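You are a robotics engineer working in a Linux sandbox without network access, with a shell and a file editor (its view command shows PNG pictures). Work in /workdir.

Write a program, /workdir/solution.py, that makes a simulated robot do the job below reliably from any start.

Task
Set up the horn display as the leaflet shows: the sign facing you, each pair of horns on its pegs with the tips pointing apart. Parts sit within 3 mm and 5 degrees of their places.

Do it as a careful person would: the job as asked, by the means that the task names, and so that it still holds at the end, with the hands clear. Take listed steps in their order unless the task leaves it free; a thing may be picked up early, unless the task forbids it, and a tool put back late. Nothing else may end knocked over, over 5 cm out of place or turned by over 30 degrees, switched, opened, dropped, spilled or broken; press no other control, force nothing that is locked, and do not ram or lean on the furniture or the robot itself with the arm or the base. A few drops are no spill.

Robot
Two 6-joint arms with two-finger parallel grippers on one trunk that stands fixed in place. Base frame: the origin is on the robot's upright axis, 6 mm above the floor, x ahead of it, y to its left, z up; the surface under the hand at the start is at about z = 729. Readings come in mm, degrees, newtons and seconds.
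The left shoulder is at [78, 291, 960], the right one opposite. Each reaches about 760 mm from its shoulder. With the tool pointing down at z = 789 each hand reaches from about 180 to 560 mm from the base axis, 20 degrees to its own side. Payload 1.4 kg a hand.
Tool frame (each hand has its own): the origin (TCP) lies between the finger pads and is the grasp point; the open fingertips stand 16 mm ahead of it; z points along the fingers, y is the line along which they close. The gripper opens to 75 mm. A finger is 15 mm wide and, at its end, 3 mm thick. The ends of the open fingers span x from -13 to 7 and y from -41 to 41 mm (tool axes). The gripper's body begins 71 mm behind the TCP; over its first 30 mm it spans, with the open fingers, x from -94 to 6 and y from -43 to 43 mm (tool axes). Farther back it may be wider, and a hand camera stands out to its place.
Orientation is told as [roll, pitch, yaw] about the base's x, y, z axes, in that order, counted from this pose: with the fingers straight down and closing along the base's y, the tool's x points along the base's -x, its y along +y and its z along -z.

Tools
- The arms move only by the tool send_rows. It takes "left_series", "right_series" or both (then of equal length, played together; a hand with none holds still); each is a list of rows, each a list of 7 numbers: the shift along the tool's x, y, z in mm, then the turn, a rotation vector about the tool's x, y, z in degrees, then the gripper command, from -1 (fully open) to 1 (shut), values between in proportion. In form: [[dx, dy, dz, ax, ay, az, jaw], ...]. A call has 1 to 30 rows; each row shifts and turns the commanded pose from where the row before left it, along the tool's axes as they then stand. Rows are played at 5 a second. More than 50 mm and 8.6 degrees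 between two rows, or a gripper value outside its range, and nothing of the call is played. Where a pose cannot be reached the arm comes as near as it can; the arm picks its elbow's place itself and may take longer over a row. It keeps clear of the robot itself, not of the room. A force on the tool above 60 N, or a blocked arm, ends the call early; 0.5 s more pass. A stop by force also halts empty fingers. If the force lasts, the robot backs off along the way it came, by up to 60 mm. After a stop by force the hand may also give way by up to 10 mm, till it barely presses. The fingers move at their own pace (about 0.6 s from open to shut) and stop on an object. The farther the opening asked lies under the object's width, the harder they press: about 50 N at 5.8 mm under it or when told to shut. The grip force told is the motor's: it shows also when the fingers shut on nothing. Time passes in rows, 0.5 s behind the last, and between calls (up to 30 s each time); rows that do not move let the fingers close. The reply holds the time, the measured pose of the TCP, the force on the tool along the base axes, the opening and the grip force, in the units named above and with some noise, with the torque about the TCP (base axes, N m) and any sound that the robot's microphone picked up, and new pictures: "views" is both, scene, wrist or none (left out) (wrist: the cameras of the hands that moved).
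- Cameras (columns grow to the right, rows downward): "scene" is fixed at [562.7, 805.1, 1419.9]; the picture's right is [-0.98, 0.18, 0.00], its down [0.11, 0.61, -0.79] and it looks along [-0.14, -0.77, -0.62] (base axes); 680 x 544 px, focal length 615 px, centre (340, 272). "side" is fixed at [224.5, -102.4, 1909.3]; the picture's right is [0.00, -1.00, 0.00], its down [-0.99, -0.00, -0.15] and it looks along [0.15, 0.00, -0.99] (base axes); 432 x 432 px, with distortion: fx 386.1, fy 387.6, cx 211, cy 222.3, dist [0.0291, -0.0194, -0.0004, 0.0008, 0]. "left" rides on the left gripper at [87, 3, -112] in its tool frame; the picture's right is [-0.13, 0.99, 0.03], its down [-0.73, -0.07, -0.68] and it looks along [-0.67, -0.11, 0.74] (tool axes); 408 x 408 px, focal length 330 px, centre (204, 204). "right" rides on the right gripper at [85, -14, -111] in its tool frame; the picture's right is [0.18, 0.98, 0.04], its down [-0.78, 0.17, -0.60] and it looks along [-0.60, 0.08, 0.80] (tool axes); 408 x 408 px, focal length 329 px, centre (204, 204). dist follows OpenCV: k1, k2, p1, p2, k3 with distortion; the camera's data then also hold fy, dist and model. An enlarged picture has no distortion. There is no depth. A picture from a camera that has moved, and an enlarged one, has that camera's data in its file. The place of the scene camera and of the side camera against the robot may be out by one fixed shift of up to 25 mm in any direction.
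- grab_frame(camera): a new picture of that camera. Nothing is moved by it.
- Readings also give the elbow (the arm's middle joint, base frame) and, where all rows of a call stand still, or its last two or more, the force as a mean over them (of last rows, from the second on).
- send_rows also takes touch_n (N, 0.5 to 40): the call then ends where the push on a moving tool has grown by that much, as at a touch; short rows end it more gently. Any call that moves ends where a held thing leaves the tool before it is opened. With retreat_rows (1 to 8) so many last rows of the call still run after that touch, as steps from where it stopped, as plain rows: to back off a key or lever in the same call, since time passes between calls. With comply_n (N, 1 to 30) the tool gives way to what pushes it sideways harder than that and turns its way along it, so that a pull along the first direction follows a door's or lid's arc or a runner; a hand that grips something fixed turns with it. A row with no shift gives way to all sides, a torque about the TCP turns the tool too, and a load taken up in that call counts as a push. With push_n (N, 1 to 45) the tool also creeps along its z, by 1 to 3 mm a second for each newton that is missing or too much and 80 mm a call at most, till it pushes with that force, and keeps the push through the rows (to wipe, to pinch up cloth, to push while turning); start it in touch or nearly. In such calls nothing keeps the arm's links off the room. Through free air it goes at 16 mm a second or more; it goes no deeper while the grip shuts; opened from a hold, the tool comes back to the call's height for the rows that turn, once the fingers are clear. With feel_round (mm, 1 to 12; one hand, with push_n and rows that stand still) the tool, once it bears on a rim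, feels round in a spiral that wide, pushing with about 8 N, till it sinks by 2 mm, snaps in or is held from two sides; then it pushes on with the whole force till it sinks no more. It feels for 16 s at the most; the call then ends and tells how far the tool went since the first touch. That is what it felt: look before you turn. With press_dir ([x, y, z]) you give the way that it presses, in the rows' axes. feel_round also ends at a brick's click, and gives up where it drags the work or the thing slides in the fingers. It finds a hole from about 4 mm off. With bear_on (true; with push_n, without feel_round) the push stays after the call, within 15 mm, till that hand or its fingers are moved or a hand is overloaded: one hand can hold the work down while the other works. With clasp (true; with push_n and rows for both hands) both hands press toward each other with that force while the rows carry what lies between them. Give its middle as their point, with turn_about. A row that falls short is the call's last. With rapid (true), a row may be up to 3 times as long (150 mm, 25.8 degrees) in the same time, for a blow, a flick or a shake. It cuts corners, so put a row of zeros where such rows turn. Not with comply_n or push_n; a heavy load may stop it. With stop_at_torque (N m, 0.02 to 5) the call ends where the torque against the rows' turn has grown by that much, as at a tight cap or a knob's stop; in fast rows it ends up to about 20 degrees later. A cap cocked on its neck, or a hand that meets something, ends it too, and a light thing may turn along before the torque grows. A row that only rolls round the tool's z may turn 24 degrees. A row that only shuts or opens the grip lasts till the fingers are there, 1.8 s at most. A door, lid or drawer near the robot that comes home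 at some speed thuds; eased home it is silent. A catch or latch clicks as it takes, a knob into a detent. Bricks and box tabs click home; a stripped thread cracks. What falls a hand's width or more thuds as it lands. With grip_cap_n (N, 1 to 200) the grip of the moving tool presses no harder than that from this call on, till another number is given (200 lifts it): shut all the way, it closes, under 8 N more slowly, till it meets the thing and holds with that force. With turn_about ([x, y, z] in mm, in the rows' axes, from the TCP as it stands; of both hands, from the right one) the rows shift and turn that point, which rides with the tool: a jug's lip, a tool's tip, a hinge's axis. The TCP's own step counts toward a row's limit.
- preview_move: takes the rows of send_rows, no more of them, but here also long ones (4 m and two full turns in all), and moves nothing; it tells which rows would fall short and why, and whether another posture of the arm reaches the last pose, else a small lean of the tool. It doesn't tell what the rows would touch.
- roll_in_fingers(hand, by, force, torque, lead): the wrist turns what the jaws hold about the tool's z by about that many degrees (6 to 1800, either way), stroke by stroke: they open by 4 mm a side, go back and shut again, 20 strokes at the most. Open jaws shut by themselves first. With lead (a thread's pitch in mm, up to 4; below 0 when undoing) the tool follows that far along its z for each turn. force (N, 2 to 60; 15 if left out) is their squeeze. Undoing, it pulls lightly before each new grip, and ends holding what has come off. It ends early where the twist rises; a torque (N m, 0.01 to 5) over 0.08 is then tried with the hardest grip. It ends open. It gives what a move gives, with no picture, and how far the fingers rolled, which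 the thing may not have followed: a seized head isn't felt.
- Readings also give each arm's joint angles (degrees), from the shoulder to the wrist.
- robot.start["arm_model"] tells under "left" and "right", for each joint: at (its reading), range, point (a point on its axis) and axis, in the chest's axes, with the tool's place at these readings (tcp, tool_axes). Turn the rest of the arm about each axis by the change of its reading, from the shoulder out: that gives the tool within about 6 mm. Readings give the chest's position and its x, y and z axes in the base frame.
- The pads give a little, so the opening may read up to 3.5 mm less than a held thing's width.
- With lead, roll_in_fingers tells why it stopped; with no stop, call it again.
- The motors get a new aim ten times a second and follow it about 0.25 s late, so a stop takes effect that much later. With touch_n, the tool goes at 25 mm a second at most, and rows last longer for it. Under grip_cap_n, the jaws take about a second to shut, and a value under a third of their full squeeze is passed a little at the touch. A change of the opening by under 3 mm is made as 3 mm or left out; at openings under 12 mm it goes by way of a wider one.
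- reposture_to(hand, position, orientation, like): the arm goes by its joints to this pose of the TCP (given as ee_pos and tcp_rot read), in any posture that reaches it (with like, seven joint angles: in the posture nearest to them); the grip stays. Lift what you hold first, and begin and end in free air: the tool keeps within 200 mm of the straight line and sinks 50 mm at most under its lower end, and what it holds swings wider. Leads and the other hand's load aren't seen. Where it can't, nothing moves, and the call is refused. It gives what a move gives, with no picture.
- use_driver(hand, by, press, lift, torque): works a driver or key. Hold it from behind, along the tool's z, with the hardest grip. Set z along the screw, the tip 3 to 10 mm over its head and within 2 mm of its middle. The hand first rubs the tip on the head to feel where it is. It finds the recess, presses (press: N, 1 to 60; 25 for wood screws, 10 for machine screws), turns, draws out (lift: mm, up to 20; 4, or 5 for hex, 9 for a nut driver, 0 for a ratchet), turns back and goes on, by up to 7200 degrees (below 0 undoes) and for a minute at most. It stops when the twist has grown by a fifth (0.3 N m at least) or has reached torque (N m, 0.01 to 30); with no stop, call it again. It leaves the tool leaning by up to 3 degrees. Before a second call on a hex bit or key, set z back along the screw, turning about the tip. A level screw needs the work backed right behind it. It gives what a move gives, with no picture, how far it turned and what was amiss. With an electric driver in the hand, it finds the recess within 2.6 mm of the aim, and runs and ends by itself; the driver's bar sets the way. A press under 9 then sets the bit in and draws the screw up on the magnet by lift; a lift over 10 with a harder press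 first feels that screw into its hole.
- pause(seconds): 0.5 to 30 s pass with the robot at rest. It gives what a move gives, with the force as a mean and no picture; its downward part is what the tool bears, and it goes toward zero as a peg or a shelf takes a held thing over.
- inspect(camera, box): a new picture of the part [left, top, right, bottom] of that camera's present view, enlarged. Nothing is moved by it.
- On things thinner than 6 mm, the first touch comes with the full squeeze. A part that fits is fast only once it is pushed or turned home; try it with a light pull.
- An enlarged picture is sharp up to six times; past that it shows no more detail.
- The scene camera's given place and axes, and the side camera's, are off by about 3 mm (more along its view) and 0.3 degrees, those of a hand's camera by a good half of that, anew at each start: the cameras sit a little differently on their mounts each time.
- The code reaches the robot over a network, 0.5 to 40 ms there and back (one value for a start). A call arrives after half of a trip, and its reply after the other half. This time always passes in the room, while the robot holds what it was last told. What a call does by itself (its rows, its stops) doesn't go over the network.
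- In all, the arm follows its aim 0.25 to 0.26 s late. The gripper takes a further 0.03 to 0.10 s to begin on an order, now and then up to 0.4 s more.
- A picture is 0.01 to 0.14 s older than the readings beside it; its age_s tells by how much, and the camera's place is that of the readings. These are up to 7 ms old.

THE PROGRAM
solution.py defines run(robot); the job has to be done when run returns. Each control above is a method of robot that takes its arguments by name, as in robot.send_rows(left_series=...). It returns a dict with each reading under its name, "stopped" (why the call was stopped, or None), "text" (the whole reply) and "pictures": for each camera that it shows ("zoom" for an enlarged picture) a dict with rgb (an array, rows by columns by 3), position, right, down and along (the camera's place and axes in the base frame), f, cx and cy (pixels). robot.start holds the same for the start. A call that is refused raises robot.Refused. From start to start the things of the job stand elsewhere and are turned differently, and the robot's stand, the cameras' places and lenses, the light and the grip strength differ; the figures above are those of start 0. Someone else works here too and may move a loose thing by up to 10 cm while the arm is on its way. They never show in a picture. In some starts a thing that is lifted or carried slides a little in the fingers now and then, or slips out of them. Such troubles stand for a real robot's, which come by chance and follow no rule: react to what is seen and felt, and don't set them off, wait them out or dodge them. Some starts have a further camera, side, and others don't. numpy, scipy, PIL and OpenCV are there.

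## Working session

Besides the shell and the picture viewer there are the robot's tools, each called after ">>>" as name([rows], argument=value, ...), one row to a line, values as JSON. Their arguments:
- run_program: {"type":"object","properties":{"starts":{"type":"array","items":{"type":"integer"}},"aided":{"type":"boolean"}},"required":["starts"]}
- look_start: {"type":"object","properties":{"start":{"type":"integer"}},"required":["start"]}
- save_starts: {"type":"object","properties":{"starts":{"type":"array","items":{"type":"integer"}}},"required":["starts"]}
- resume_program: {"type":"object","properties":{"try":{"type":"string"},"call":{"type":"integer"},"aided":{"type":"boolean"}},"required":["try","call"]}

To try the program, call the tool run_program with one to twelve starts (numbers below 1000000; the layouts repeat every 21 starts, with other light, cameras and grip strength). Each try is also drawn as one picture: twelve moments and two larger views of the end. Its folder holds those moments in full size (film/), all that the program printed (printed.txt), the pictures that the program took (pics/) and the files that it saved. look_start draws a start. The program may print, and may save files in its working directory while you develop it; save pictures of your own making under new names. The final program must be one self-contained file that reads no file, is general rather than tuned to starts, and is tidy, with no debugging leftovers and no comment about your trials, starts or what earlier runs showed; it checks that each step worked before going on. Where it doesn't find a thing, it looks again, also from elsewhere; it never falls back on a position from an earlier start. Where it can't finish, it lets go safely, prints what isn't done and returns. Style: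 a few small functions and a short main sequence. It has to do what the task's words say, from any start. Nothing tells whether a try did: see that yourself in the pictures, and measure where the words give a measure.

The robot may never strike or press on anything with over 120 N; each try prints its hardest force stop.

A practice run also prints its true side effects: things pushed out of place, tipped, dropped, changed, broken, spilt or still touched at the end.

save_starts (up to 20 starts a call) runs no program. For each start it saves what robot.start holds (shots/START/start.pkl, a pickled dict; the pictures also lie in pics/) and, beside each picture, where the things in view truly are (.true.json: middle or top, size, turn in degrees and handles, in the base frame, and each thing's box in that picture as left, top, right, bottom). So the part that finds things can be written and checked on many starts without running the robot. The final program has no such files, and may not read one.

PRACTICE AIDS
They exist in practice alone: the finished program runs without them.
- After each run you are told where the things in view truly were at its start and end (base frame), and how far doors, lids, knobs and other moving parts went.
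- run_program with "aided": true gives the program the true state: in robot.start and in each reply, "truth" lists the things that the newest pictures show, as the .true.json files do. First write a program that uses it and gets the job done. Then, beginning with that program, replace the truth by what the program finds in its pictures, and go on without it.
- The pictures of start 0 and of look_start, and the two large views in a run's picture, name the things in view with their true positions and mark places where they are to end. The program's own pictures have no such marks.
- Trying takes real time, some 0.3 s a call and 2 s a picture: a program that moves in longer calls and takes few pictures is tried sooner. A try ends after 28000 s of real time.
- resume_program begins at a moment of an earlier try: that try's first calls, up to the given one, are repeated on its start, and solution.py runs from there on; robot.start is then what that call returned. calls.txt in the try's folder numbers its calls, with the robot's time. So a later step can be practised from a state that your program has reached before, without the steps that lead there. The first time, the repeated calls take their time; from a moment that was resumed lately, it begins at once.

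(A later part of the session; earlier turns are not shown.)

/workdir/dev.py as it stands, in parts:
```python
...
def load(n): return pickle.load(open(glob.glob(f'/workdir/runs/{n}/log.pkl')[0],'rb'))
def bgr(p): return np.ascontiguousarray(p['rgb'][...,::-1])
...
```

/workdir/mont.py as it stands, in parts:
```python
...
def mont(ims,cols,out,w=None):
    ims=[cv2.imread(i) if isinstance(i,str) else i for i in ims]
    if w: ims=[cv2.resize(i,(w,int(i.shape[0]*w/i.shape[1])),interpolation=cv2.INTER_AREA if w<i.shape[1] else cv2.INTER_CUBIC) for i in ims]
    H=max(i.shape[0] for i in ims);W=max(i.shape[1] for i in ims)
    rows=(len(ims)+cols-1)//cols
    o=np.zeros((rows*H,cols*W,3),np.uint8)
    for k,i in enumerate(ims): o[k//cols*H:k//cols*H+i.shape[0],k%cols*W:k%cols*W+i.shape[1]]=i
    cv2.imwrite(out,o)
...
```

```bash
cd /workdir && cat src/shapes.py src/vision.py src/hand.py
```

```text
# ---------------------------------------------------------------- shapes
class Shape:
    """A rigid body: convex blocks, sharp edges (point, direction) and round bodies (rings)."""

    def __init__(self, blocks, edges=(), rings=(), rough=0.12):
        self.blocks = [np.asarray(b, float) for b in blocks]
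        self.edges = np.reshape(edges, (-1, 6))
        self.rings = np.reshape(rings, (-1, 8))
        self.corners, self.rough = np.vstack(self.blocks), rough
        self.middle = (self.corners.min(0) + self.corners.max(0)) / 2
        self.radius = norm(self.corners - self.middle).max()
        planes = [np.unique(ConvexHull(b).equations.round(4), axis=0) for b in self.blocks]
        most = max(map(len, planes))
        self.planes = np.array([np.resize(p, (most, 4)) for p in planes], np.float32)

    def __add__(self, other):
        return Shape(self.blocks + other.blocks, np.vstack([self.edges, other.edges]),
                     np.vstack([self.rings, other.rings]))

    def scaled(self, k):
        return Shape([b * k for b in self.blocks], self.edges * [k, k, k, 1, 1, 1],
                     self.rings * ([k] * 4 + [1] * 4), self.rough)

    def outline(self, eye):
        """Points and directions of the edges and of the round bodies' contours, seen from eye."""
        if not len(self.rings):
            return self.edges
        centre, radius, axis, slope = np.split(self.rings, [3, 4, 7], 1)
        sight = eye - centre
        u = unit(np.cross(axis, sight))
        v = np.cross(u, axis)
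        cos = (radius + (sight * axis).sum(1, keepdims=True) * slope) / (sight * v).sum(1, keepdims=True)
        found = [self.edges]
        for sign in (-1, 1):
            out = cos * v + sign * np.sqrt(np.maximum(1 - cos * cos, 0)) * u
            found.append(np.hstack([centre + radius * out, unit(axis + slope * out)])[abs(cos[:, 0]) < 1])
        return np.vstack(found)

    def hides(self, eye, points, grow):
        """Which points the body, grown by so many mm, hides from eye."""
        rays = points - eye
        along = np.clip(rays @ (self.middle - eye) / (rays * rays).sum(1), 0, 1)
        hidden = norm(eye + along[:, None] * rays - self.middle) < self.radius + 2 * abs(grow)
        if hidden.any():
            normals = self.planes[..., :3]
            gap = (grow - self.planes[..., 3] - normals @ eye).astype(np.float32)[..., None]
            rate = normals @ rays[hidden].T.astype(np.float32) + np.float32(1e-6)
            with np.errstate(divide="ignore", invalid="ignore"):
                t = gap / rate
            enter, leave = np.where(rate < 0, t, 0).max(1), np.where(rate >= 0, t, 1).min(1)
            hidden[hidden] = (np.maximum(enter, 0) < np.minimum(leave, 1)).any(0)
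        return hidden

    def distance(self, points):
        """A lower bound of the points' distance from the body, negative inside."""
        return (self.planes[..., :3] @ points.T + self.planes[..., 3:]).max(1).min(0)


def box(x, y, z):
    return np.array(list(itertools.product(x, y, z)), float)


def line(a, b, spacing=4.0):
    a, b = np.asarray(a, float), np.asarray(b, float)
    n = int(max(2, min(norm(b - a) / spacing * 2, 6 * np.sqrt(norm(b - a)) / spacing)))
    return np.hstack([a + np.outer((np.arange(n) + 0.5) / n, b - a), np.tile(unit(b - a), (n, 1))])


def loop(corners, spacing=4.0):
    return np.vstack([line(a, b, spacing) for a, b in zip(corners, np.roll(corners, -1, 0))])


def prism(polygon, axis, low, high):
    """The edges of a polygon drawn out along an axis."""
    near, far = (np.insert(np.array(polygon, float), axis, level, 1) for level in (low, high))
    return np.vstack([loop(near), loop(far)] + [line(a, b) for a, b in zip(near, far)])


def rectangle(x, y):
    return [(x[0], y[0]), (x[1], y[0]), (x[1], y[1]), (x[0], y[1])]


def circle(centre, radius, n, axis=Z):
    angle = np.arange(n)[:, None] * 2 * np.pi / n
    u = unit(np.cross(Y, axis))
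    out, along = np.cos(angle) * u + np.sin(angle) * Y, np.cos(angle) * Y - np.sin(angle) * u
    return np.hstack([centre + radius * out, along])


def tube(centres, radii):
    """Rings round a centre line: centre, radius, axis, taper."""
    run = np.gradient(centres, axis=0)
    return np.column_stack([centres, radii, unit(run), np.gradient(radii) / norm(run)])


def span(middle, size):
    return middle - size / 2, middle + size / 2


# The kit's proportions in mm; the common scale of a kit is measured.
LENGTH, BASE_DEPTH, BASE_HEIGHT = 288.0, 187.9, 17.3
SLOT_X, SLOT_Y, SIDE_THICK = 26.0, 126.7, 8.6
ROW_X, STEP_Z, PEG_Y = (-68.9, -15.4, 38.3), (34.5, 77.7), (84.6, 34.5, -34.5, -84.6)
SHELF_WIDTH, SHELF_THICK, PEG_HEIGHT, PEG_RADIUS = 49.9, 8.6, 10.4, 2.7
NOTCH_X, NOTCH_Z, POST_TOP = 52.6, 121.1, 144.0
SIGN_THICK, SIGN_HEIGHT, SIGN_CUT = 5.75, 72.0, 9.3
HORN_HEIGHT = 64.7
HORN_LEAN = (0.0, 0.0, 0.77, 2.73, 5.83, 10.1, 15.66, 22.46)
HORN_GIRTH = (15.6, 14.87, 13.63, 11.79, 9.55, 6.88, 3.95, 0.65)


def pegs(x):
    rims = [circle((x, y, PEG_HEIGHT), PEG_RADIUS, 6) for y in PEG_Y]
    rings = [tube(np.array([(x, y, z) for z in (2.5, 5, 7.5)]), np.full(3, PEG_RADIUS)) for y in PEG_Y]
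    return Shape([np.vstack([r[:, :3], r[:, :3] * [1, 1, 0]]) for r in rims], np.vstack(rims), np.vstack(rings))


def board(depth, thickness, hole_x, hole_width):
    """A level board with a hole near each end; its frame lies in its top."""
    x, y = span(0, depth), span(0, LENGTH)
    holes = [loop(np.insert(rectangle(hole_x, span(side * SLOT_Y, hole_width)), 2, 0, 1)) for side in (-1, 1)]
    return Shape([box(x, y, (-thickness, 0))], np.vstack([prism(rectangle(x, y), 2, -thickness, 0)] + holes))


def side_shape():
    """The stepped side, post toward +x; its frame lies where its tenon begins."""
    y, end, post, riser, tenon = span(0, SIDE_THICK), 66.2, 39.2, -14.5, span(0, 67.2)
    notch, (low, high), tab = span(NOTCH_X, 6.5), STEP_Z, 9.2
    a, b = (span(x - SLOT_X, 23.0) for x in ROW_X[1:])
    turns = [(-end, 0), (tenon[0], -14.4), (tenon[1], 0), (end, POST_TOP), (notch[1], NOTCH_Z),
             (notch[0], POST_TOP), (post, high), (b[1], high + tab), (b[0], high), (riser, low),
             (a[1], low + tab), (a[0], low)]
    polygon = [p for (x, z), (_, before) in zip(turns, np.roll(turns, 1, 0)) for p in ((x, before), (x, z))]
    blocks = [(tenon, (-14.4, 5)), ((-end, end), (0, low)), ((riser, end), (0, high)), (a, (0, low + tab)),
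              (b, (0, high + tab)), ((post, end), (0, NOTCH_Z)), ((post, notch[0]), (0, POST_TOP)),
              ((notch[1], end), (0, POST_TOP))]
    return Shape([box(x, y, z) for x, z in blocks], prism(polygon, 1, *y))


def sign_shape():
    """The sign, lettering toward -x; its frame lies in the middle of its lower edge."""
    x, y = span(0, SIGN_THICK), span(0, LENGTH)
    cuts = [p for a, b in (span(-SLOT_Y, 10.6), span(SLOT_Y, 10.6))
            for p in ((a, 0), (a, SIGN_CUT), (b, SIGN_CUT), (b, 0))]
    polygon = [(y[0], 0)] + cuts + [(y[1], 0), (y[1], SIGN_HEIGHT), (y[0], SIGN_HEIGHT)]
    blocks = [box(x, y, (SIGN_CUT, SIGN_HEIGHT))] + [
        box(x, (polygon[i][0], polygon[i + 1][0]), (0, SIGN_HEIGHT)) for i in (0, 4, 8)]
    return Shape(blocks, prism(polygon, 0, *x))


def base_shape():
    return board(BASE_DEPTH, BASE_HEIGHT, span(SLOT_X, 68.0), 9.35) + pegs(ROW_X[0])


def shelf_shape():
    return board(SHELF_WIDTH, SHELF_THICK, span(0, 23.9), 9.35) + pegs(0)


def horn_line(t):
    """Centres and radii of the horn, from its foot (0) to its tip (1), which leans toward +x."""
    lean, girth = CubicSpline(np.linspace(0, 1, len(HORN_LEAN)), [HORN_LEAN, HORN_GIRTH], 1)(t)
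    return np.column_stack([lean, 0 * t, HORN_HEIGHT * t]), girth


def horn_shape():
    rings = tube(*horn_line(np.linspace(0, 1, 37)))
    rings[0, 4:7] = Z
    hoops = [circle(r[:3], 0.96 * r[3] - 0.2, 10, r[4:7])[:, :3] for r in rings[::6]]
    tip = [*(rings[-1, :3] + 0.3 * rings[-1, 4:7]), *Y]
    return Shape([np.vstack(pair) for pair in zip(hoops, hoops[1:])],
                 np.vstack([circle(np.zeros(3), rings[0, 3], 40), tip]), rings[1:], 0.3)


class Frame:
    """Something with a pose, given in its parent's frame or else in the robot's."""

    def __init__(self, T, shape=None, parent=None, kind=""):
        self.T, self.shape, self.parent, self.kind = T, shape, parent, kind

    @property
    def world(self):
        return self.parent.world @ self.T if self.parent else self.T

    def rides_on(self, other):
        return self is other or bool(self.parent and self.parent.rides_on(other))

    def attach(self, parent):
        self.T, self.parent = inv(parent.world) @ self.world if parent else self.world, parent

# ---------------------------------------------------------------- measuring in pictures
def camera_pose(picture):
    u, _, v = np.linalg.svd(np.array([picture["right"], picture["down"], picture["along"]]).T)
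    return pose(picture["position"], u @ v)


class View:
    """One picture, the frame of its camera, and the robot's parts that may hide things in it."""

    def __init__(self, picture, camera, screens=()):
        self.rgb, self.camera, self.screens = picture["rgb"], camera, list(screens)
        self.f, self.centre = picture["f"], np.array([picture["cx"], picture["cy"]]) - 0.5
        self.size = np.array(self.rgb.shape[1::-1])

    @property
    def eye(self):
        return self.camera.world[:3, 3]

    def project(self, points):
        v = apply(inv(self.camera.world), points)
        return v[..., :2] / np.maximum(v[..., 2:], 1e-3) * self.f + self.centre

    def rays(self, pixels):
        v = (np.asarray(pixels) - self.centre) / self.f
        return np.concatenate([v, np.ones_like(v[..., :1])], -1) @ self.camera.world[:3, :3].T

    def sees(self, points, things, own=None):
        """Which points lie in the picture with nothing before them."""
        pixels, eye = self.project(points), self.eye
        seen = ((pixels > 2) & (pixels < self.size - 3)).all(1)
        for thing in self.screens + list(things):
            back = inv(thing.world)
            grow = -0.05 if thing is own else 2.0 if thing in self.screens else 0.3
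            seen[seen] = ~thing.shape.hides(apply(back, eye), apply(back, points[seen]), grow)
        return seen

    def sample(self, pixels, image=None):
        flat = np.clip(pixels, -9, 9999).astype(np.float32).reshape(-1, 2)
        grid = np.resize(flat, (len(flat) // 1000 + 1, 1000, 2))
        image = self.rgb if image is None else image
        out = cv2.remap(image, grid, None, cv2.INTER_LINEAR, borderMode=cv2.BORDER_REPLICATE)
        return out.reshape((-1,) + image.shape[2:])[:len(flat)].reshape(pixels.shape[:-1] + image.shape[2:])


CONTRAST = np.array([[0.33, 0.33, 0.33], [1.0, -1.0, 0.0], [0.5, 0.5, -1.0]], np.float32).T


def edge_peaks(view, pixels, normals, reach, keep=5):
    """Offsets and strengths (0 to 1) of the clearest edges along each normal."""
    stride = max(1.0, reach / 40)
    offsets = np.arange(-int(reach / stride) - 3, int(reach / stride) + 4) * stride
    along = normals[:, ::-1] * [1, -1]
    taps = pixels[:, None] + offsets[:, None] * normals[:, None]
    profile = sum(view.sample(taps + along[:, None] * d).astype(np.float32) for d in (-1.5, 0, 1.5)) / 3
    slope = norm(ndimage.gaussian_filter1d(np.log(profile + 25) @ CONTRAST, 0.9, axis=1, order=1))
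    before, mid, after = slope[:, 1:-3], slope[:, 2:-2], slope[:, 3:-1]
    peak = np.where((mid > before) & (mid >= after), mid, 0)
    place = offsets[2:-2] + stride * 0.5 * (after - before) / np.maximum(2 * mid - before - after, 1e-6)
    peak[peak < 0.4 * ndimage.maximum_filter1d(peak, 7, axis=1)] = 0
    best = np.argsort(-peak, 1)[:, :keep]
    peak = np.take_along_axis(peak, best, 1) ** 2
    noise = max(0.012, 3 * np.median(slope)) ** 2
    return np.where(peak > 0, np.take_along_axis(place, best, 1), 0), peak / (peak + noise)


def edge_terms(view, thing, scene, free, wide):
    """For the thing's visible edge points: how they shift with the free frames, and edges nearby."""
    W, C = thing.world, view.camera.world
    local = thing.shape.outline(apply(inv(W), view.eye))
    points = apply(W, local[:, :3])
    seen = view.sees(points, scene if thing in scene else [thing, *scene], thing)
    seen &= norm(np.cross(unit(points - view.eye), local[:, 3:] @ W[:3, :3].T)) > 0.2
    if not seen.any():
        return None
    points = points[seen]
    pixels = view.project(points)
    normals = unit(view.project(points + 0.1 * local[seen, 3:] @ W[:3, :3].T) - pixels)[:, ::-1] * [1, -1]
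    per_mm = view.f / ((points - view.eye) @ C[:3, 2])
    pull = np.column_stack([normals, -(normals * (pixels - view.centre)).sum(1) / view.f])
    pull = per_mm[:, None] * pull @ C[:3, :3].T
    columns = []
    for frame, sigma in free.items():
        F = frame.world
        force = pull @ F[:3, :3] * (thing.rides_on(frame) - view.camera.rides_on(frame))
        columns.append(np.hstack([force, np.radians(np.cross(apply(inv(F), points), force))]) * sigma)
    J = np.hstack(columns)
    reach = min(5 + wide * np.percentile(norm(J), 90), 120)
    return (J, *edge_peaks(view, pixels, normals, reach), np.hypot(0.5, thing.shape.rough * per_mm))


def settle_terms(J, places, strengths, noise, guesses, moved, widths):
    """Draw each guess to the nearest edges; returns the guesses and how well each point then fits."""
    J, places, strengths, noise = (a.astype(np.float32) for a in (J, places.T, strengths.T, noise))
    squares = (J[:, :, None] * J[:, None]).reshape(len(J), -1)
    for width in widths:
        spread = 1.5 * noise + np.float32(width) * norm(J)
        miss = (places[:, None] - guesses.astype(np.float32) @ J.T) / spread
        match = strengths[:, None] * np.exp(-0.5 * np.minimum(miss * miss, 30))
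        total = match.sum(0) + 1e-9
        weight = total / (total + 0.3) / spread ** 2 / 2
        aim = (match * places[:, None]).sum(0) / total
        normal = (weight @ squares).reshape(len(guesses), *[J.shape[1]] * 2) + np.eye(J.shape[1])
        guesses = np.linalg.solve(normal, ((weight * aim) @ J - moved)[..., None])[..., 0]
    return guesses, match.max(0)


def fit(views, things, free, scene=(), tries=24):
    """Move the free frames, each within about its six sigmas, till the things' edges meet the pictures'.

    Returns for each thing the share of its visible edge points that were met, and their number.
    """
    start = {frame: frame.T for frame in free}
    moved = np.zeros(6 * len(free))
    rounds = [(2.5, tries, (0.5, 0.3, 0.2, 0.1, 0.05, 0.02, 0)), (0.3, 1, (0.04, 0.02, 0.01, 0)), (0, 1, (0, 0, 0))]
    for wide, count, widths in rounds:
        terms = [(i, edge_terms(view, thing, scene, free, wide)) for view in views for i, thing in enumerate(things)]
        terms = [(np.full(len(t[0]), i), *t) for i, t in terms if t]
        if not terms:
            return np.zeros((len(things), 2))
        owner, *terms = map(np.concatenate, zip(*terms))
        guesses = np.random.default_rng(0).normal(size=(count, len(moved))) * (np.arange(count) > 0)[:, None]
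        guesses, met = settle_terms(*terms, guesses, moved, widths)
        best = np.argmax(met.sum(1) - ((guesses + moved) ** 2).sum(1))
        moved += guesses[best]
        for (frame, sigma), change in zip(free.items(), moved.reshape(-1, 6)):
            frame.T = start[frame] @ step(change * sigma)
    count = np.bincount(owner, minlength=len(things))
    return np.column_stack([np.bincount(owner, met[best], len(things)) / np.maximum(count, 1), count])


def loose(mm, degrees):
    return np.array([mm] * 3 + [degrees] * 3, float)

# ---------------------------------------------------------------- the robot's own body
# Levels of a finger along the tool's z: its back edge (x), its inner and its outer face (y).
FINGER = np.array([(16, -6, 0, 2.8), (0, -19, 0.6, 5.6), (-15, -33, 1.3, 10.3), (-34, -51, 2.3, 18),
                   (-44, -68, 2.8, 22), (-54, -94, 3.3, 26), (-72, -94, 3.5, 27)], float)
FINGER_FRONT, FULL_OPEN = 6.5, 75.0


@functools.lru_cache(maxsize=None)
def hand_shape(opening):
    blocks, edges = [box((-94, 9), (-46, 46), (-92, -62)), box((-74, -14), (-28, 28), (-200, -90))], []
    for side in (-1, 1):
        levels = [box((back, FINGER_FRONT), side * (opening / 2 + np.array(faces)), [z]) for z, back, *faces in FINGER]
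        blocks += [np.vstack(pair) for pair in zip(levels, levels[1:])]
        edges += [line(a[i], b[i], 2) for a, b in zip(levels[:3], levels[1:]) for i in (0, 3)]
        edges += [line(*levels[0][pair], 2) for pair in ([0, 2], [2, 3])]
    return Shape(blocks, np.vstack(edges), rough=0.3)
```

```bash
cd /workdir && cat dev.py explib.py mont.py truth.py; cat t2.py t3.py
```

```text
import pickle,json,glob,time,sys
for _f in ('head','geom','kin','shapes','vision','hand'): exec(open(f'/workdir/src/{_f}.py').read())
exec(open('/workdir/explib.py').read())
from mont import mont
from truth import truth,start
def load(n): return pickle.load(open(glob.glob(f'/workdir/runs/{n}/log.pkl')[0],'rb'))
def bgr(p): return np.ascontiguousarray(p['rgb'][...,::-1])
def proj(p,P,T=None):
    v=apply(inv(campose(p) if T is None else T),P);return v[...,:2]/v[...,2:]*p['f']+[p['cx'],p['cy']]
def rectify(p,o,u,v,ru,rv,k=4,T=None,grid=10):
    a=np.arange(ru[0],ru[1],1/k);b=np.arange(rv[1],rv[0],-1/k)
    P=o+a[None,:,None]*u+b[:,None,None]*v
    m=(proj(p,P.reshape(-1,3),T)-.5).reshape(len(b),len(a),2).astype('f4')
    im=cv2.remap(bgr(p),m[...,0],m[...,1],cv2.INTER_CUBIC)
    if grid:
      for x in range(int(np.ceil(ru[0]/grid))*grid,int(ru[1]),grid):
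        X_=int((x-ru[0])*k)
        if x%(2*grid)==0: cv2.putText(im,str(x),(X_-10,12),0,.4,(255,0,0))
        for y in range(int(np.ceil(rv[0]/grid))*grid,int(rv[1]),grid):
            Y_=int((rv[1]-y)*k);cv2.circle(im,(X_,Y_),1,(255,0,0),-1)
            if y%(2*grid)==0: cv2.putText(im,str(y),(0,Y_+4),0,.4,(255,0,0))
    return im
def draw(v,things,scene=(),k=1,g=1):
    im=cv2.resize((255*(v.rgb[...,::-1]/255)**g).astype('u1'),None,fx=k,fy=k,interpolation=cv2.INTER_CUBIC)
    for t in things:
        W=t.world;P=apply(W,t.shape.outline(apply(inv(W),v.eye))[:,:3]);P=P[v.sees(P,scene if t in scene else [t,*scene],t)]
        for u in (v.project(P)+.5)*k-.5: cv2.circle(im,tuple(np.round(u*16).astype(int)),16,(255,255,0),-1,cv2.LINE_AA,4)
    return im
import pickle,time
np.set_printoptions(precision=1,suppress=True,linewidth=200)
def rd(r,h): return pose(r[h+'_ee_pos'],Rotation.from_euler('xyz',r[h+'_tcp_rot'],degrees=True).as_matrix()@DOWN)
def campose(p): return pose(p['position'],np.array([p['right'],p['down'],p['along']]).T)
def tool(p,tilt=0,az=0,roll=0,lean=0): return pose(p,rot(Z*az)@rot(-Y*tilt)@rot(X*lean)@rot(Z*roll)@DOWN)
class Ex:
    def __init__(s,robot):
        s.robot=robot;s.r=robot.start;s.C={h:rd(s.r,h) for h in SHOULDER};s.j={h:-1 for h in SHOULDER};s.log=[]
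    def go(s,h,T,jaw=None,v=40,**k):
        if jaw is not None: s.j[h]=jaw
        q,m=solve_arm(h,T)
        if m<0: print('unreachable',T[:3,3],q); return False
        d=offset(s.C[h],T);n=int(max(1,np.ceil(max(norm(d[:3])/v,norm(d[3:])/8))))
        P=between(s.C[h],T,np.arange(n+1)/n);rows=[list(map(float,w))+[s.j[h]] for w in offset(P[:-1],P[1:])]
        for i in range(0,n,30): s.r=s.robot.send_rows(**{h+'_series':rows[i:i+30]},**k)
        s.C[h]=T
        if s.r['stopped']: print(s.r['stopped'])
        return True
    def pic(s,c,box=None,tag=''):
        r=s.robot.grab_frame(camera=c) if box is None else s.robot.inspect(camera=c,box=[int(b) for b in box])
        p=list(r['pictures'].values())[0]
        s.log.append(dict(cam=c,pic=p,tag=tag,zoom=box,r={k:v for k,v in s.r.items() if k not in('pictures','text')},keys=list(r.keys())))
        return p
    def zoom(s,c,pt,mm,tag=''):
        p=s.robot.start['pictures'][c];T=campose(p)
        if c in SHOULDER: T=rd(s.r,c)@inv(rd(s.robot.start,c))@T
        v=apply(inv(T),[pt])[0];u=v[:2]/v[2]*p['f']+[p['cx'],p['cy']];w=mm/v[2]*p['f']/2
        H,W=p['rgb'].shape[:2];w=min(w,H/2);u=np.clip(u,w,[W-w,H-w])
        return s.pic(c,[u[0]-w,u[1]-w,u[0]+w,u[1]+w],tag)
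    def save(s): pickle.dump(dict(start=s.robot.start,log=s.log),open('log.pkl','wb'))
import sys,cv2,numpy as np
def mont(ims,cols,out,w=None):
    ims=[cv2.imread(i) if isinstance(i,str) else i for i in ims]
    if w: ims=[cv2.resize(i,(w,int(i.shape[0]*w/i.shape[1])),interpolation=cv2.INTER_AREA if w<i.shape[1] else cv2.INTER_CUBIC) for i in ims]
    H=max(i.shape[0] for i in ims);W=max(i.shape[1] for i in ims)
    rows=(len(ims)+cols-1)//cols
    o=np.zeros((rows*H,cols*W,3),np.uint8)
    for k,i in enumerate(ims): o[k//cols*H:k//cols*H+i.shape[0],k%cols*W:k%cols*W+i.shape[1]]=i
    cv2.imwrite(out,o)
if __name__=='__main__':
    mont(sys.argv[4:],int(sys.argv[2]),sys.argv[1],int(sys.argv[3]) or None)
import json,glob,pickle,numpy as np
def truth(i):
    T={}
    for f in glob.glob(f'/workdir/shots/{i}/pics/*.true.json'):
        for t in json.load(open(f))['things']:
            T[(t['name'],tuple(t.get('centre',t.get('top',[]))))]=t
    return sorted(T.values(),key=lambda t:(t['name'],-t['centre'][1]))
def start(i): return pickle.load(open(f'/workdir/shots/{i}/start.pkl','rb'))
from dev import *
np.set_printoptions(precision=2,suppress=True,linewidth=220)
def gravity(h,q):
    F=frames(h,q);m=[0,1.47,.98,.47,.4,.9];c=np.array([[0,0,0],[0,0,132],[121,0,54],[30,0,-55],[0,0,-5],[0,0,-85.]])
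    P=[apply(F[j],c[j][None])[:,0] for j in range(6)]
    return np.stack([sum((np.cross(P[k]-F[j][:,:3,3],-Z*m[k]*9.81e-3)*F[j][:,:3,AXES[j]]).sum(1) for k in range(j,6)) for j in range(6)],1)
for run in sys.argv[1:]:
  out=pickle.load(open(f'tmp/{run}.pkl','rb'))
  for h in SHOULDER:
    o=[x for x in out if x[0]==h and x[4]>.42];T0=np.array([x[2] for x in o]);q=solve_arm(h,T0)[0];T=np.array([x[3] for x in o]);g=gravity(h,q)
    for name,n,f in (('off',6,lambda x:frames(h,q+x)[-1]),('off+tool',12,lambda x:frames(h,q+x[:6])[-1]@step(x[6:12])),('off+tool+g',16,lambda x:frames(h,q+x[:6]+g*np.r_[0,x[12:16],0])[-1]@step(x[6:12])),
        ('+base',22,lambda x:pose(SHOULDER[h])@step(x[16:22])@pose(-SHOULDER[h])@frames(h,q+x[:6]+g*np.r_[0,x[12:16],0])[-1]@step(x[6:12]))):
        r=optimize.least_squares(lambda x:np.r_[(offset(f(x),T)*[1,1,1,4,4,4]).ravel(),x*.1],np.zeros(n),loss='soft_l1')
        print(run[4:],h,name,np.sqrt((offset(f(r.x),T)**2).mean(0)),r.x if n==16 else '')
from dev import *
np.set_printoptions(precision=2,suppress=True,linewidth=220)
FING=Shape([np.vstack([box((-9,7),(g*37.5,g*41),(16,)),box((-70,12),(g*37.5,g*65),(-60,))]) for g in(1,-1)]+[box((-94,10),(-60,60),(-100,-60))])
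def world(run):
    D=load(run);L=D['log'];T=D['start']['truth'];s=T[4]['size'][0]/288;th=[];hs=[]
    for t in T:
        c=np.array(t['centre']);R=rot(Z*(t['yaw']+90))
        if 'side' in t['name']: th.append(Frame(pose(c-Z*65*s,R),side_shape().scaled(s),kind='side'))
        if 'shelf' in t['name']: th.append(Frame(pose(c,R),shelf_shape().scaled(s),kind='shelf'))
        if 'sign' in t['name']: th.append(Frame(pose(c-Z*36*s,R),sign_shape().scaled(s),kind='sign'))
        if 'horn' in t['name'] and not t['tilt']: hs.append(Frame(pose(c-R@[3.9*s,0,32.6*s],R),horn_shape().scaled(s),kind='horn'))
    R=rot(Z*(T[4]['yaw']-90));base=Frame(pose(th[4].T[:3,3]+R@[120*s,0,19.5*s],R),base_shape().scaled(s),kind='base')
    cams={c:Frame(camera_pose(D['start']['pictures'][c])) for c in ('scene','side')}
    V=[View(l['pic'],cams[l['cam']]) for l in L[2:14]]
    for c in cams.values(): fit([v for v in V if v.camera is c],th,{c:loose(12,.3)},th+[base],60)
    fit(V,[base],{base:np.array([15,15,1,0,0,2])},th+[base],200);th.append(base);sc=th+hs
    fit(V,th,{**{t:loose(.4,.4) for t in th},**{c:loose(2,.2) for c in cams.values()}},sc,1)
    for l in L:
        if l['cam'] in cams: l['v']=View(l['pic'],cams[l['cam']])
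        if l['tag'][:4]=='horn': V.append(l['v'])
    tls=[]
    for l in L:
        if l['tag'] not in('cal','calz','leaf','leafz'): continue
        h=l['cam']
        if l['tag'][-1]!='z':
            tl=Frame(rd(l['r'],h));cam=Frame(inv(rd(D['start'],h))@camera_pose(D['start']['pictures'][h]),parent=tl)
            v=View(l['pic'],cam,[Frame(np.eye(4),FING,tl)])
            fit([v],th,{tl:loose(5,2.5)},sc,100);r=fit([v],th,{tl:loose(3,1)},sc,10);ok=(r[:,0]*r[:,1]).sum()/r[:,1].sum()>.47
            if ok: tls.append(tl)
        else: v=View(l['pic'],cam,[Frame(np.eye(4),FING,tl)])
        l['v']=v
        if ok: V.append(v)
    for t in hs: fit(V,[t],{t:np.array([1,1,.3,0,0,3])},sc,5)
    for i in range(2):
        for t in tls+list(cams.values()): fit([v for v in V if v.camera.rides_on(t)],sc,{t:loose(1,.3)},sc,1)
        for t in sc: fit(V,[t],{t:np.array([1,1,1,.0,.0,1])*.5},sc,1)
    return D,V,sc,s
if __name__=='__main__':
  rec={}
  for run in ('007_start0','007_start18','006_start4'):
    D,V,sc,s=world(run)
    print(run,[ (t.kind[:3],round(t.T[2,3],1)) for t in sc[:9]].__repr__().replace('np.float64',''),np.array([wrap(heading(t.T)-90-u['yaw']) for t,u in zip(sc[6:],[u for u in D['start']['truth'][5:] if not u['tilt']])]))
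    for v in V:
        for t in sc:
            W=t.world;loc=t.shape.outline(apply(inv(W),v.eye));P=apply(W,loc[:,:3]);seen=v.sees(P,sc,t)&(norm(np.cross(unit(P-v.eye),loc[:,3:]@W[:3,:3].T))>.2)
            e=edge_terms(v,t,sc,{t:loose(1,0)},1)
            if e is None: continue
            J,pl,st,no=e;k=norm(J);m=st*np.exp(-.5*(pl/(k[:,None]*1.0))**2);b=m.argmax(1);i=np.arange(len(b));ok=(m[i,b]>.25)&(k>1.3)
            rec.setdefault(t.kind,[]).append(np.column_stack([np.nonzero(seen)[0],loc[seen,:3]/s,J[:,:3]/k[:,None],pl[i,b]/k/s,k])[ok])
  rec={k:np.vstack(v) for k,v in rec.items()};pickle.dump(rec,open('tmp/rec.pkl','wb'))
  def sol(A,b):
    w=np.ones(len(b))
    for i in range(8): x=np.linalg.solve((A.T*w)@A+.3*np.eye(A.shape[1]),(A.T*w)@b);w=1/(1+((A@x-b)/.25)**2)
    return x
  for k,sh in (('base',base_shape()),('shelf',shelf_shape()),('side',side_shape()),('sign',sign_shape())):
    E_=sh.edges;R=rec[k];Rr=R[R[:,0]<len(E_)-(24 if len(sh.rings) else 0)];d=E_[Rr[:,0].astype(int)]
    keys=sorted({(a,round(p[a],1)) for p in d for a in range(3) if abs(p[3+a])<.5});A=np.array([(abs(d[:,3+a])<.5)*(d[:,a].round(1)==c)*Rr[:,4+a] for a,c in keys]).T
    x=sol(A,Rr[:,7]);print(k,' '.join('%s%.1f:%+.2f'%('xyz'[a],c,e) for (a,c),e in zip(keys,x)))
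    if len(sh.rings):
        for y in PEG_Y:
            c=[ROW_X[0]*(k=='base'),y];Q=R[(R[:,0]>=len(E_)-24)&(abs(R[:,2]-y)<5)];top=Q[:,0]<len(E_)
            print('  peg',y,sol(np.column_stack([Q[:,4:6],Q[:,6]*top,(unit(Q[:,1:3]-c)*Q[:,4:6]).sum(1)*~top,(unit(Q[:,1:3]-c)*Q[:,4:6]).sum(1)*top]),Q[:,7]),len(Q))
  R=rec['horn'];C=horn_shape().rings;Q=R[R[:,0]<40];print('rim',sol(np.column_stack([Q[:,4:7],(unit(Q[:,1:3])*Q[:,4:6]).sum(1)]),Q[:,7]))
  R=R[R[:,0]>40];idx=abs(((R[:,None,1:4]-C[:,:3])*C[:,4:7]).sum(2)).argmin(1)
  for i in range(0,36,3):
    m=(idx>=i)&(idx<i+3);Q=R[m];n=np.cross(Y,C[i+1,4:7]);print(C[i+1,:4],sol(np.column_stack([Q[:,4:7]@n,Q[:,5],(unit(Q[:,1:4]-C[idx[m],:3])*Q[:,4:7]).sum(1)]),Q[:,7]),len(Q))
```

View /workdir/start0/pics/000_scene.png

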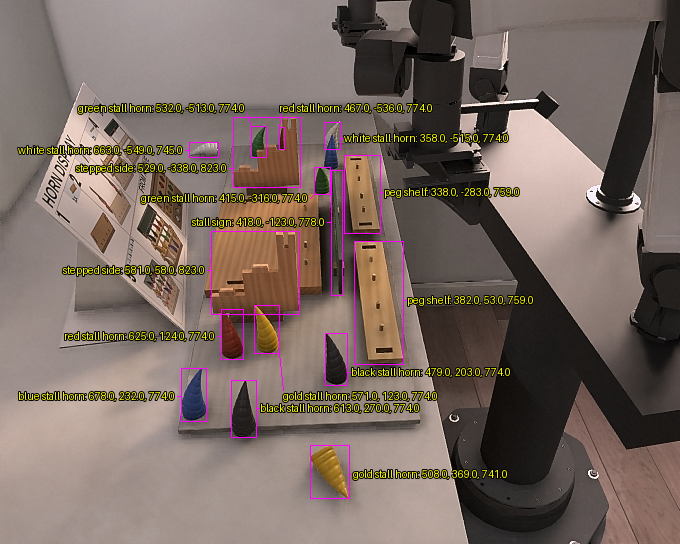

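```bash
cd /workdir && python mont.py tmp/a.png 3 600 start0/pics/000_side.png start0/pics/000_left.png start0/pics/000_right.png; python - <<'E'
from dev import *
D=load('007_start0')
print([(i,l['cam'],l['tag']) for i,l in enumerate(D['log'])])
print(D['start'].keys()); print({k:v for k,v in D['start']['pictures']['side'].items() if k!='rgb'})
print(D['start']['truth'][:7])
E
cat t7.py t8.py
```

```text
[(0, 'scene', ''), (1, 'side', ''), (2, 'scene', 'base'), (3, 'scene', 'stepped side'), (4, 'scene', 'peg shelf'), (5, 'scene', 'stepped side'), (6, 'scene', 'peg shelf'), (7, 'scene', 'stall sign'), (8, 'side', 'base'), (9, 'side', 'stepped side'), (10, 'side', 'peg shelf'), (11, 'side', 'stepped side'), (12, 'side', 'peg shelf'), (13, 'side', 'stall sign'), (14, 'side', 'leaflet'), (15, 'scene', 'horn5'), (16, 'scene', 'horn6'), (17, 'scene', 'horn7'), (18, 'scene', 'horn8'), (19, 'scene', 'horn9'), (20, 'scene', 'horn10'), (21, 'scene', 'horn11'), (22, 'scene', 'horn12'), (23, 'scene', 'horn13'), (24, 'scene', 'horn14'), (25, 'scene', 'horn15'), (26, 'left', 'cal'), (27, 'left', 'calz'), (28, 'left', 'cal'), (29, 'left', 'calz'), (30, 'left', 'cal'), (31, 'left', 'calz'), (32, 'left', 'cal'), (33, 'left', 'calz'), (34, 'left', 'cal'), (35, 'left', 'calz'), (36, 'left', 'cal'), (37, 'left', 'calz'), (38, 'left', 'cal'), (39, 'left', 'calz'), (40, 'left', 'cal'), (41, 'left', 'calz'), (42, 'left', 'cal'), (43, 'left', 'calz'), (44, 'left', 'cal'), (45, 'left', 'calz'), (46, 'left', 'leaf'), (47, 'left', 'leafz'), (48, 'left', 'leaf'), (49, 'left', 'leafz'), (50, 'left', 'ly'), (51, 'left', 'lyz'), (52, 'left', 'ly'), (53, 'left', 'lyz'), (54, 'left', 'ly'), (55, 'left', 'lyz'), (56, 'left', 'jaw'), (57, 'scene', 'jaw'), (58, 'left', 'jaw'), (59, 'scene', 'jaw'), (60,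 'left', 'jaw'), (61, 'scene', 'jaw'), (62, 'left', 'jaw'), (63, 'scene', 'jaw'), (64, 'left', 'jaw'), (65, 'scene', 'jaw'), (66, 'left', 'jaw'), (67, 'scene', 'jaw'), (68, 'left', 'jaw'), (69, 'scene', 'jaw'), (70, 'right', 'cal'), (71, 'right', 'calz'), (72, 'right', 'cal'), (73, 'right', 'calz'), (74, 'right', 'cal'), (75, 'right', 'calz'), (76, 'right', 'cal'), (77, 'right', 'calz'), (78, 'right', 'cal'), (79, 'right', 'calz'), (80, 'right', 'cal'), (81, 'right', 'calz'), (82, 'right', 'cal'), (83, 'right', 'calz'), (84, 'right', 'cal'), (85, 'right', 'calz'), (86, 'right', 'cal'), (87, 'right', 'calz'), (88, 'right', 'cal'), (89, 'right', 'calz'), (90, 'right', 'leaf'), (91, 'right', 'leafz'), (92, 'right', 'leaf'), (93, 'right', 'leafz'), (94, 'right', 'ly'), (95, 'right', 'lyz'), (96, 'right', 'ly'), (97, 'right', 'lyz'), (98, 'right', 'ly'), (99, 'right', 'lyz')]
dict_keys(['stopped', 'text', 'time_s', 'left_ee_pos', 'left_tcp_rot', 'left_ft_force', 'left_torque', 'left_grip_width', 'left_grasp_force', 'left_joint angles', 'left_elbow', 'right_ee_pos', 'right_tcp_rot', 'right_ft_force', 'right_torque', 'right_grip_width', 'right_grasp_force', 'right_joint angles', 'right_elbow', 'chest position', 'chest axes', 'truth', 'pictures', 'arm_model'])
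{'position': array([ 224.5, -102.4, 1909.3]), 'right': array([ 0., -1.,  0.]), 'down': array([-1. , -0. , -0.1]), 'along': array([ 0.1,  0. , -1. ]), 'f': 386.1, 'cx': 211.0, 'cy': 222.3, 'fy': 387.6, 'dist': array([ 0., -0., -0.,  0.,  0.]), 'model': 'radial', 'age_s': 0.044}
[{'name': 'stepped side', 'centre': [581.0, 58.0, 823.0], 'size': [9.0, 138.0, 165.0], 'yaw': 83.0, 'tilt': 0, 'foot_top_z': [740.0, 905.0]}, {'name': 'peg shelf', 'centre': [382.0, 53.0, 759.0], 'size': [299.0, 52.0, 21.0], 'yaw': -97.0, 'tilt': 0, 'foot_top_z': [748.0, 769.0]}, {'name': 'stepped side', 'centre': [529.0, -338.0, 823.0], 'size': [9.0, 138.0, 165.0], 'yaw': 83.0, 'tilt': 0, 'foot_top_z': [740.0, 905.0]}, {'name': 'peg shelf', 'centre': [338.0, -283.0, 759.0], 'size': [299.0, 52.0, 21.0], 'yaw': 83.0, 'tilt': 0, 'foot_top_z': [748.0, 769.0]}, {'name': 'stall sign', 'centre': [418.0, -123.0, 778.0], 'size': [299.0, 6.0, 75.0], 'yaw': 83.0, 'tilt': 0, 'foot_top_z': [740.0, 815.0]}, {'name': 'black stall horn', 'centre': [613.0, 270.0, 774.0], 'size': [32.0, 40.0, 68.0], 'yaw': 154.0, 'tilt': 0, 'foot_top_z': [740.0, 808.0]}, {'name': 'black stall horn', 'centre': [479.0, 203.0, 774.0], 'size': [32.0, 40.0, 68.0], 'yaw': -156.0, 'tilt': 0, 'foot_top_z': [740.0, 808.0]}]
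from dev import *
def G(p,closing,tilt,flip): return pose(p,rot(closing*tilt)@rot(Z*((0 if closing is Y else 90)+180*flip))@DOWN)
def best(gs,A,B,lab):
    o=[]
    for h in SHOULDER:
        a=solve_arm(h,A@gs)[1];b=solve_arm(h,pose(Z*20)@B@gs)[1];m=np.minimum(a,b);i=m.argmax();o.append((m[i],h[0],lab[i],b.max()))
    m=max(o);return '%3.0f%s%s b%3.0f'%(*m[:3],max(x[3] for x in o))
for i in range(21):
    T=truth(i);sg=[t for t in T if 'sign' in t['name']][0];s=sg['size'][0]/288;R=rot(Z*(sg['yaw']-90));S=pose(sg['centre']-Z*36*s,R@rot(Z*180));B=pose(S[:3,3]+R@[120*s,0,19.5*s],R)
    out='%2d %d,%d'%(i,*B[:2,3])
    for ym in (60,130):
        lab=list(itertools.product(range(-ym,ym+1,10),range(-70,71,10),(0,1)));gs=np.array([G([0,y,62],X,t,f) for y,t,f in lab])
        out+=' |sign '+best(gs,S,B@pose([78.6*s,0,112*s]),lab)
    lab=list(itertools.product(range(-60,61,20),range(-50,51,10),(0,1)));gs=np.array([G([0,y,4],X,t,f) for y,t,f in lab]);out+=' |shelf '
    out+=max((best(gs,pose(t['centre'],R),B@pose([38.3*s,0,86*s]),lab) for t in T if 'shelf' in t['name']),key=lambda x:float(x[:3]))
    lab=list(itertools.product(range(-70,71,10),(0,1)));gs=np.array([G([52,0,125],X,t,f) for t,f in lab])
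    for t,g in zip([t for t in T if 'side' in t['name']],(1,-1)): out+=' |side '+best(gs,pose(t['centre']-Z*65,rot(Z*(t['yaw']+90))),B@pose([26,126.7*g,0]),lab)
    print(out.replace(', ',','))
import dev
from dev import *
np.set_printoptions(precision=2,suppress=True,linewidth=220)
I=[]
for i in range(24):
    d=start(i)
    for h in SHOULDER: I.append((d['pictures'][h],inv(rd(d,h))@camera_pose(d['pictures'][h])))
print(np.array([m[:3,3] for _,m in I]).min(0),np.array([m[:3,3] for _,m in I]).max(0),np.array([m[:3,2] for _,m in I]).min(0),np.array([m[:3,2] for _,m in I]).max(0),sorted({round(p['f']) for p,_ in I})[::4])
idx=[(0,0)]+[(r,c) for r in range(4) for c in (1,3)]
for it in range(4):
    hand_shape.cache_clear();f=Frame(np.eye(4),hand_shape(75));P=f.shape.edges[:,:3];dP=[]
    for rc in idx:
        FINGER[rc]+=1e-4;hand_shape.cache_clear();dP.append((hand_shape(75).edges[:,:3]-P)/1e-4);FINGER[rc]-=1e-4
    H=np.eye(len(idx))*3;g=np.zeros(len(idx));O=[];ims=[]
    for p,M in I:
        c=Frame(M);v=View(p,c);r=fit([v],[f],{c:np.array([2,2,3,.2,.2,.2])},(),20);o=offset(M,c.T);O.append(np.r_[o,r[0,0]]);ims.append(draw(v,[f],k=2,g=.6)[250:650,100:760])
        seen=v.sees(P,[f],f)&(norm(np.cross(unit(P-v.eye),f.shape.edges[:,3:]))>.2);J,pl,st,no=edge_terms(v,f,[f],{f:loose(1,0),c:loose(1,0)},1);k=norm(J[:,:3]);m=st*np.exp(-.5*(pl/(k[:,None]*1.2))**2);b=m.argmax(1);i=np.arange(len(b));w=m[i,b]
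        A=np.array([(a[seen]*J[:,:3]).sum(1)/k for a in dP]).T*w[:,None];B=J[:,6:9]/k[:,None]*w[:,None];y=pl[i,b]/k*w+B@o[:3]
        N=np.eye(len(y))-B@np.linalg.solve(B.T@B+np.eye(3),B.T);H+=A.T@N@A;g+=A.T@N@y
    O=np.array(O);print(O.mean(0),O.std(0),O[:,6].min())
    for rc,d in zip(idx,np.linalg.solve(H,g)): FINGER[rc]+=d
print(FINGER[:4]);mont(ims[:6],3,'tmp/m.jpg')
ims=[]
for i in (7,10,15,8,13,3):
    d=start(i);sg=[t for t in truth(i) if 'sign' in t['name']][0];R=rot(Z*(sg['yaw']-90));o=sg['centre']+R@[120,0,-46]
    ims.append(rectify(d['pictures']['side'],o,-R[:,1],R[:,0],(-900,900),(-700,500),.37,None,100))
mont(ims,3,'tmp/a.png');cv2.imwrite('tmp/m.jpg',np.vstack([cv2.imread('tmp/m.jpg')[:400],cv2.imread('tmp/a.png')[:,:1980]]))
```

View /workdir/tmp/a.png

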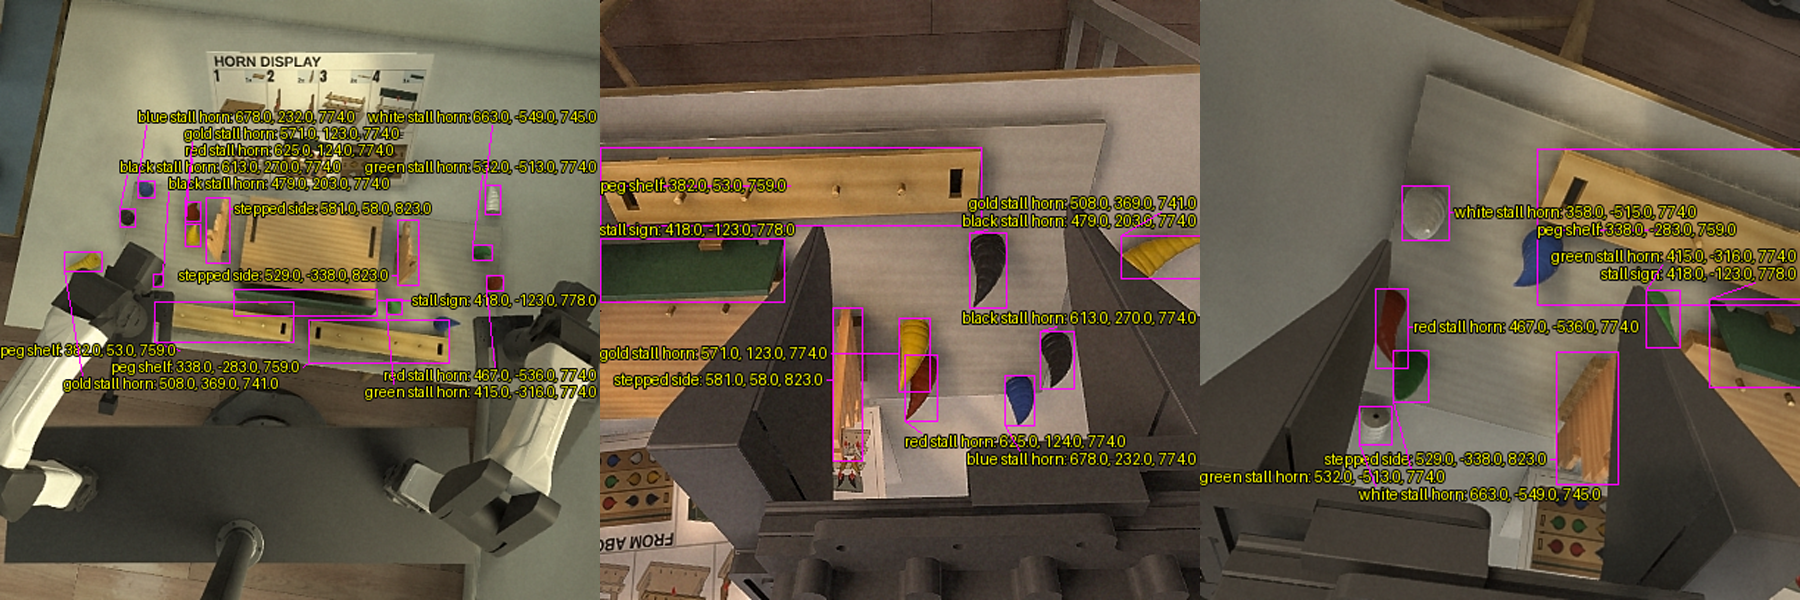

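```bash
cd /workdir && python - <<'E'
from dev import *
D=load('007_start0');L=D['log']
mont([bgr(L[14]['pic']),bgr(L[47]['pic'])[::-1,::-1].copy(),bgr(L[91]['pic'])[::-1,::-1].copy(),bgr(L[26]['pic']),bgr(L[51]['pic']),bgr(L[57]['pic'])],3,'tmp/a.png',620)
E
```

```text
(no output)
```

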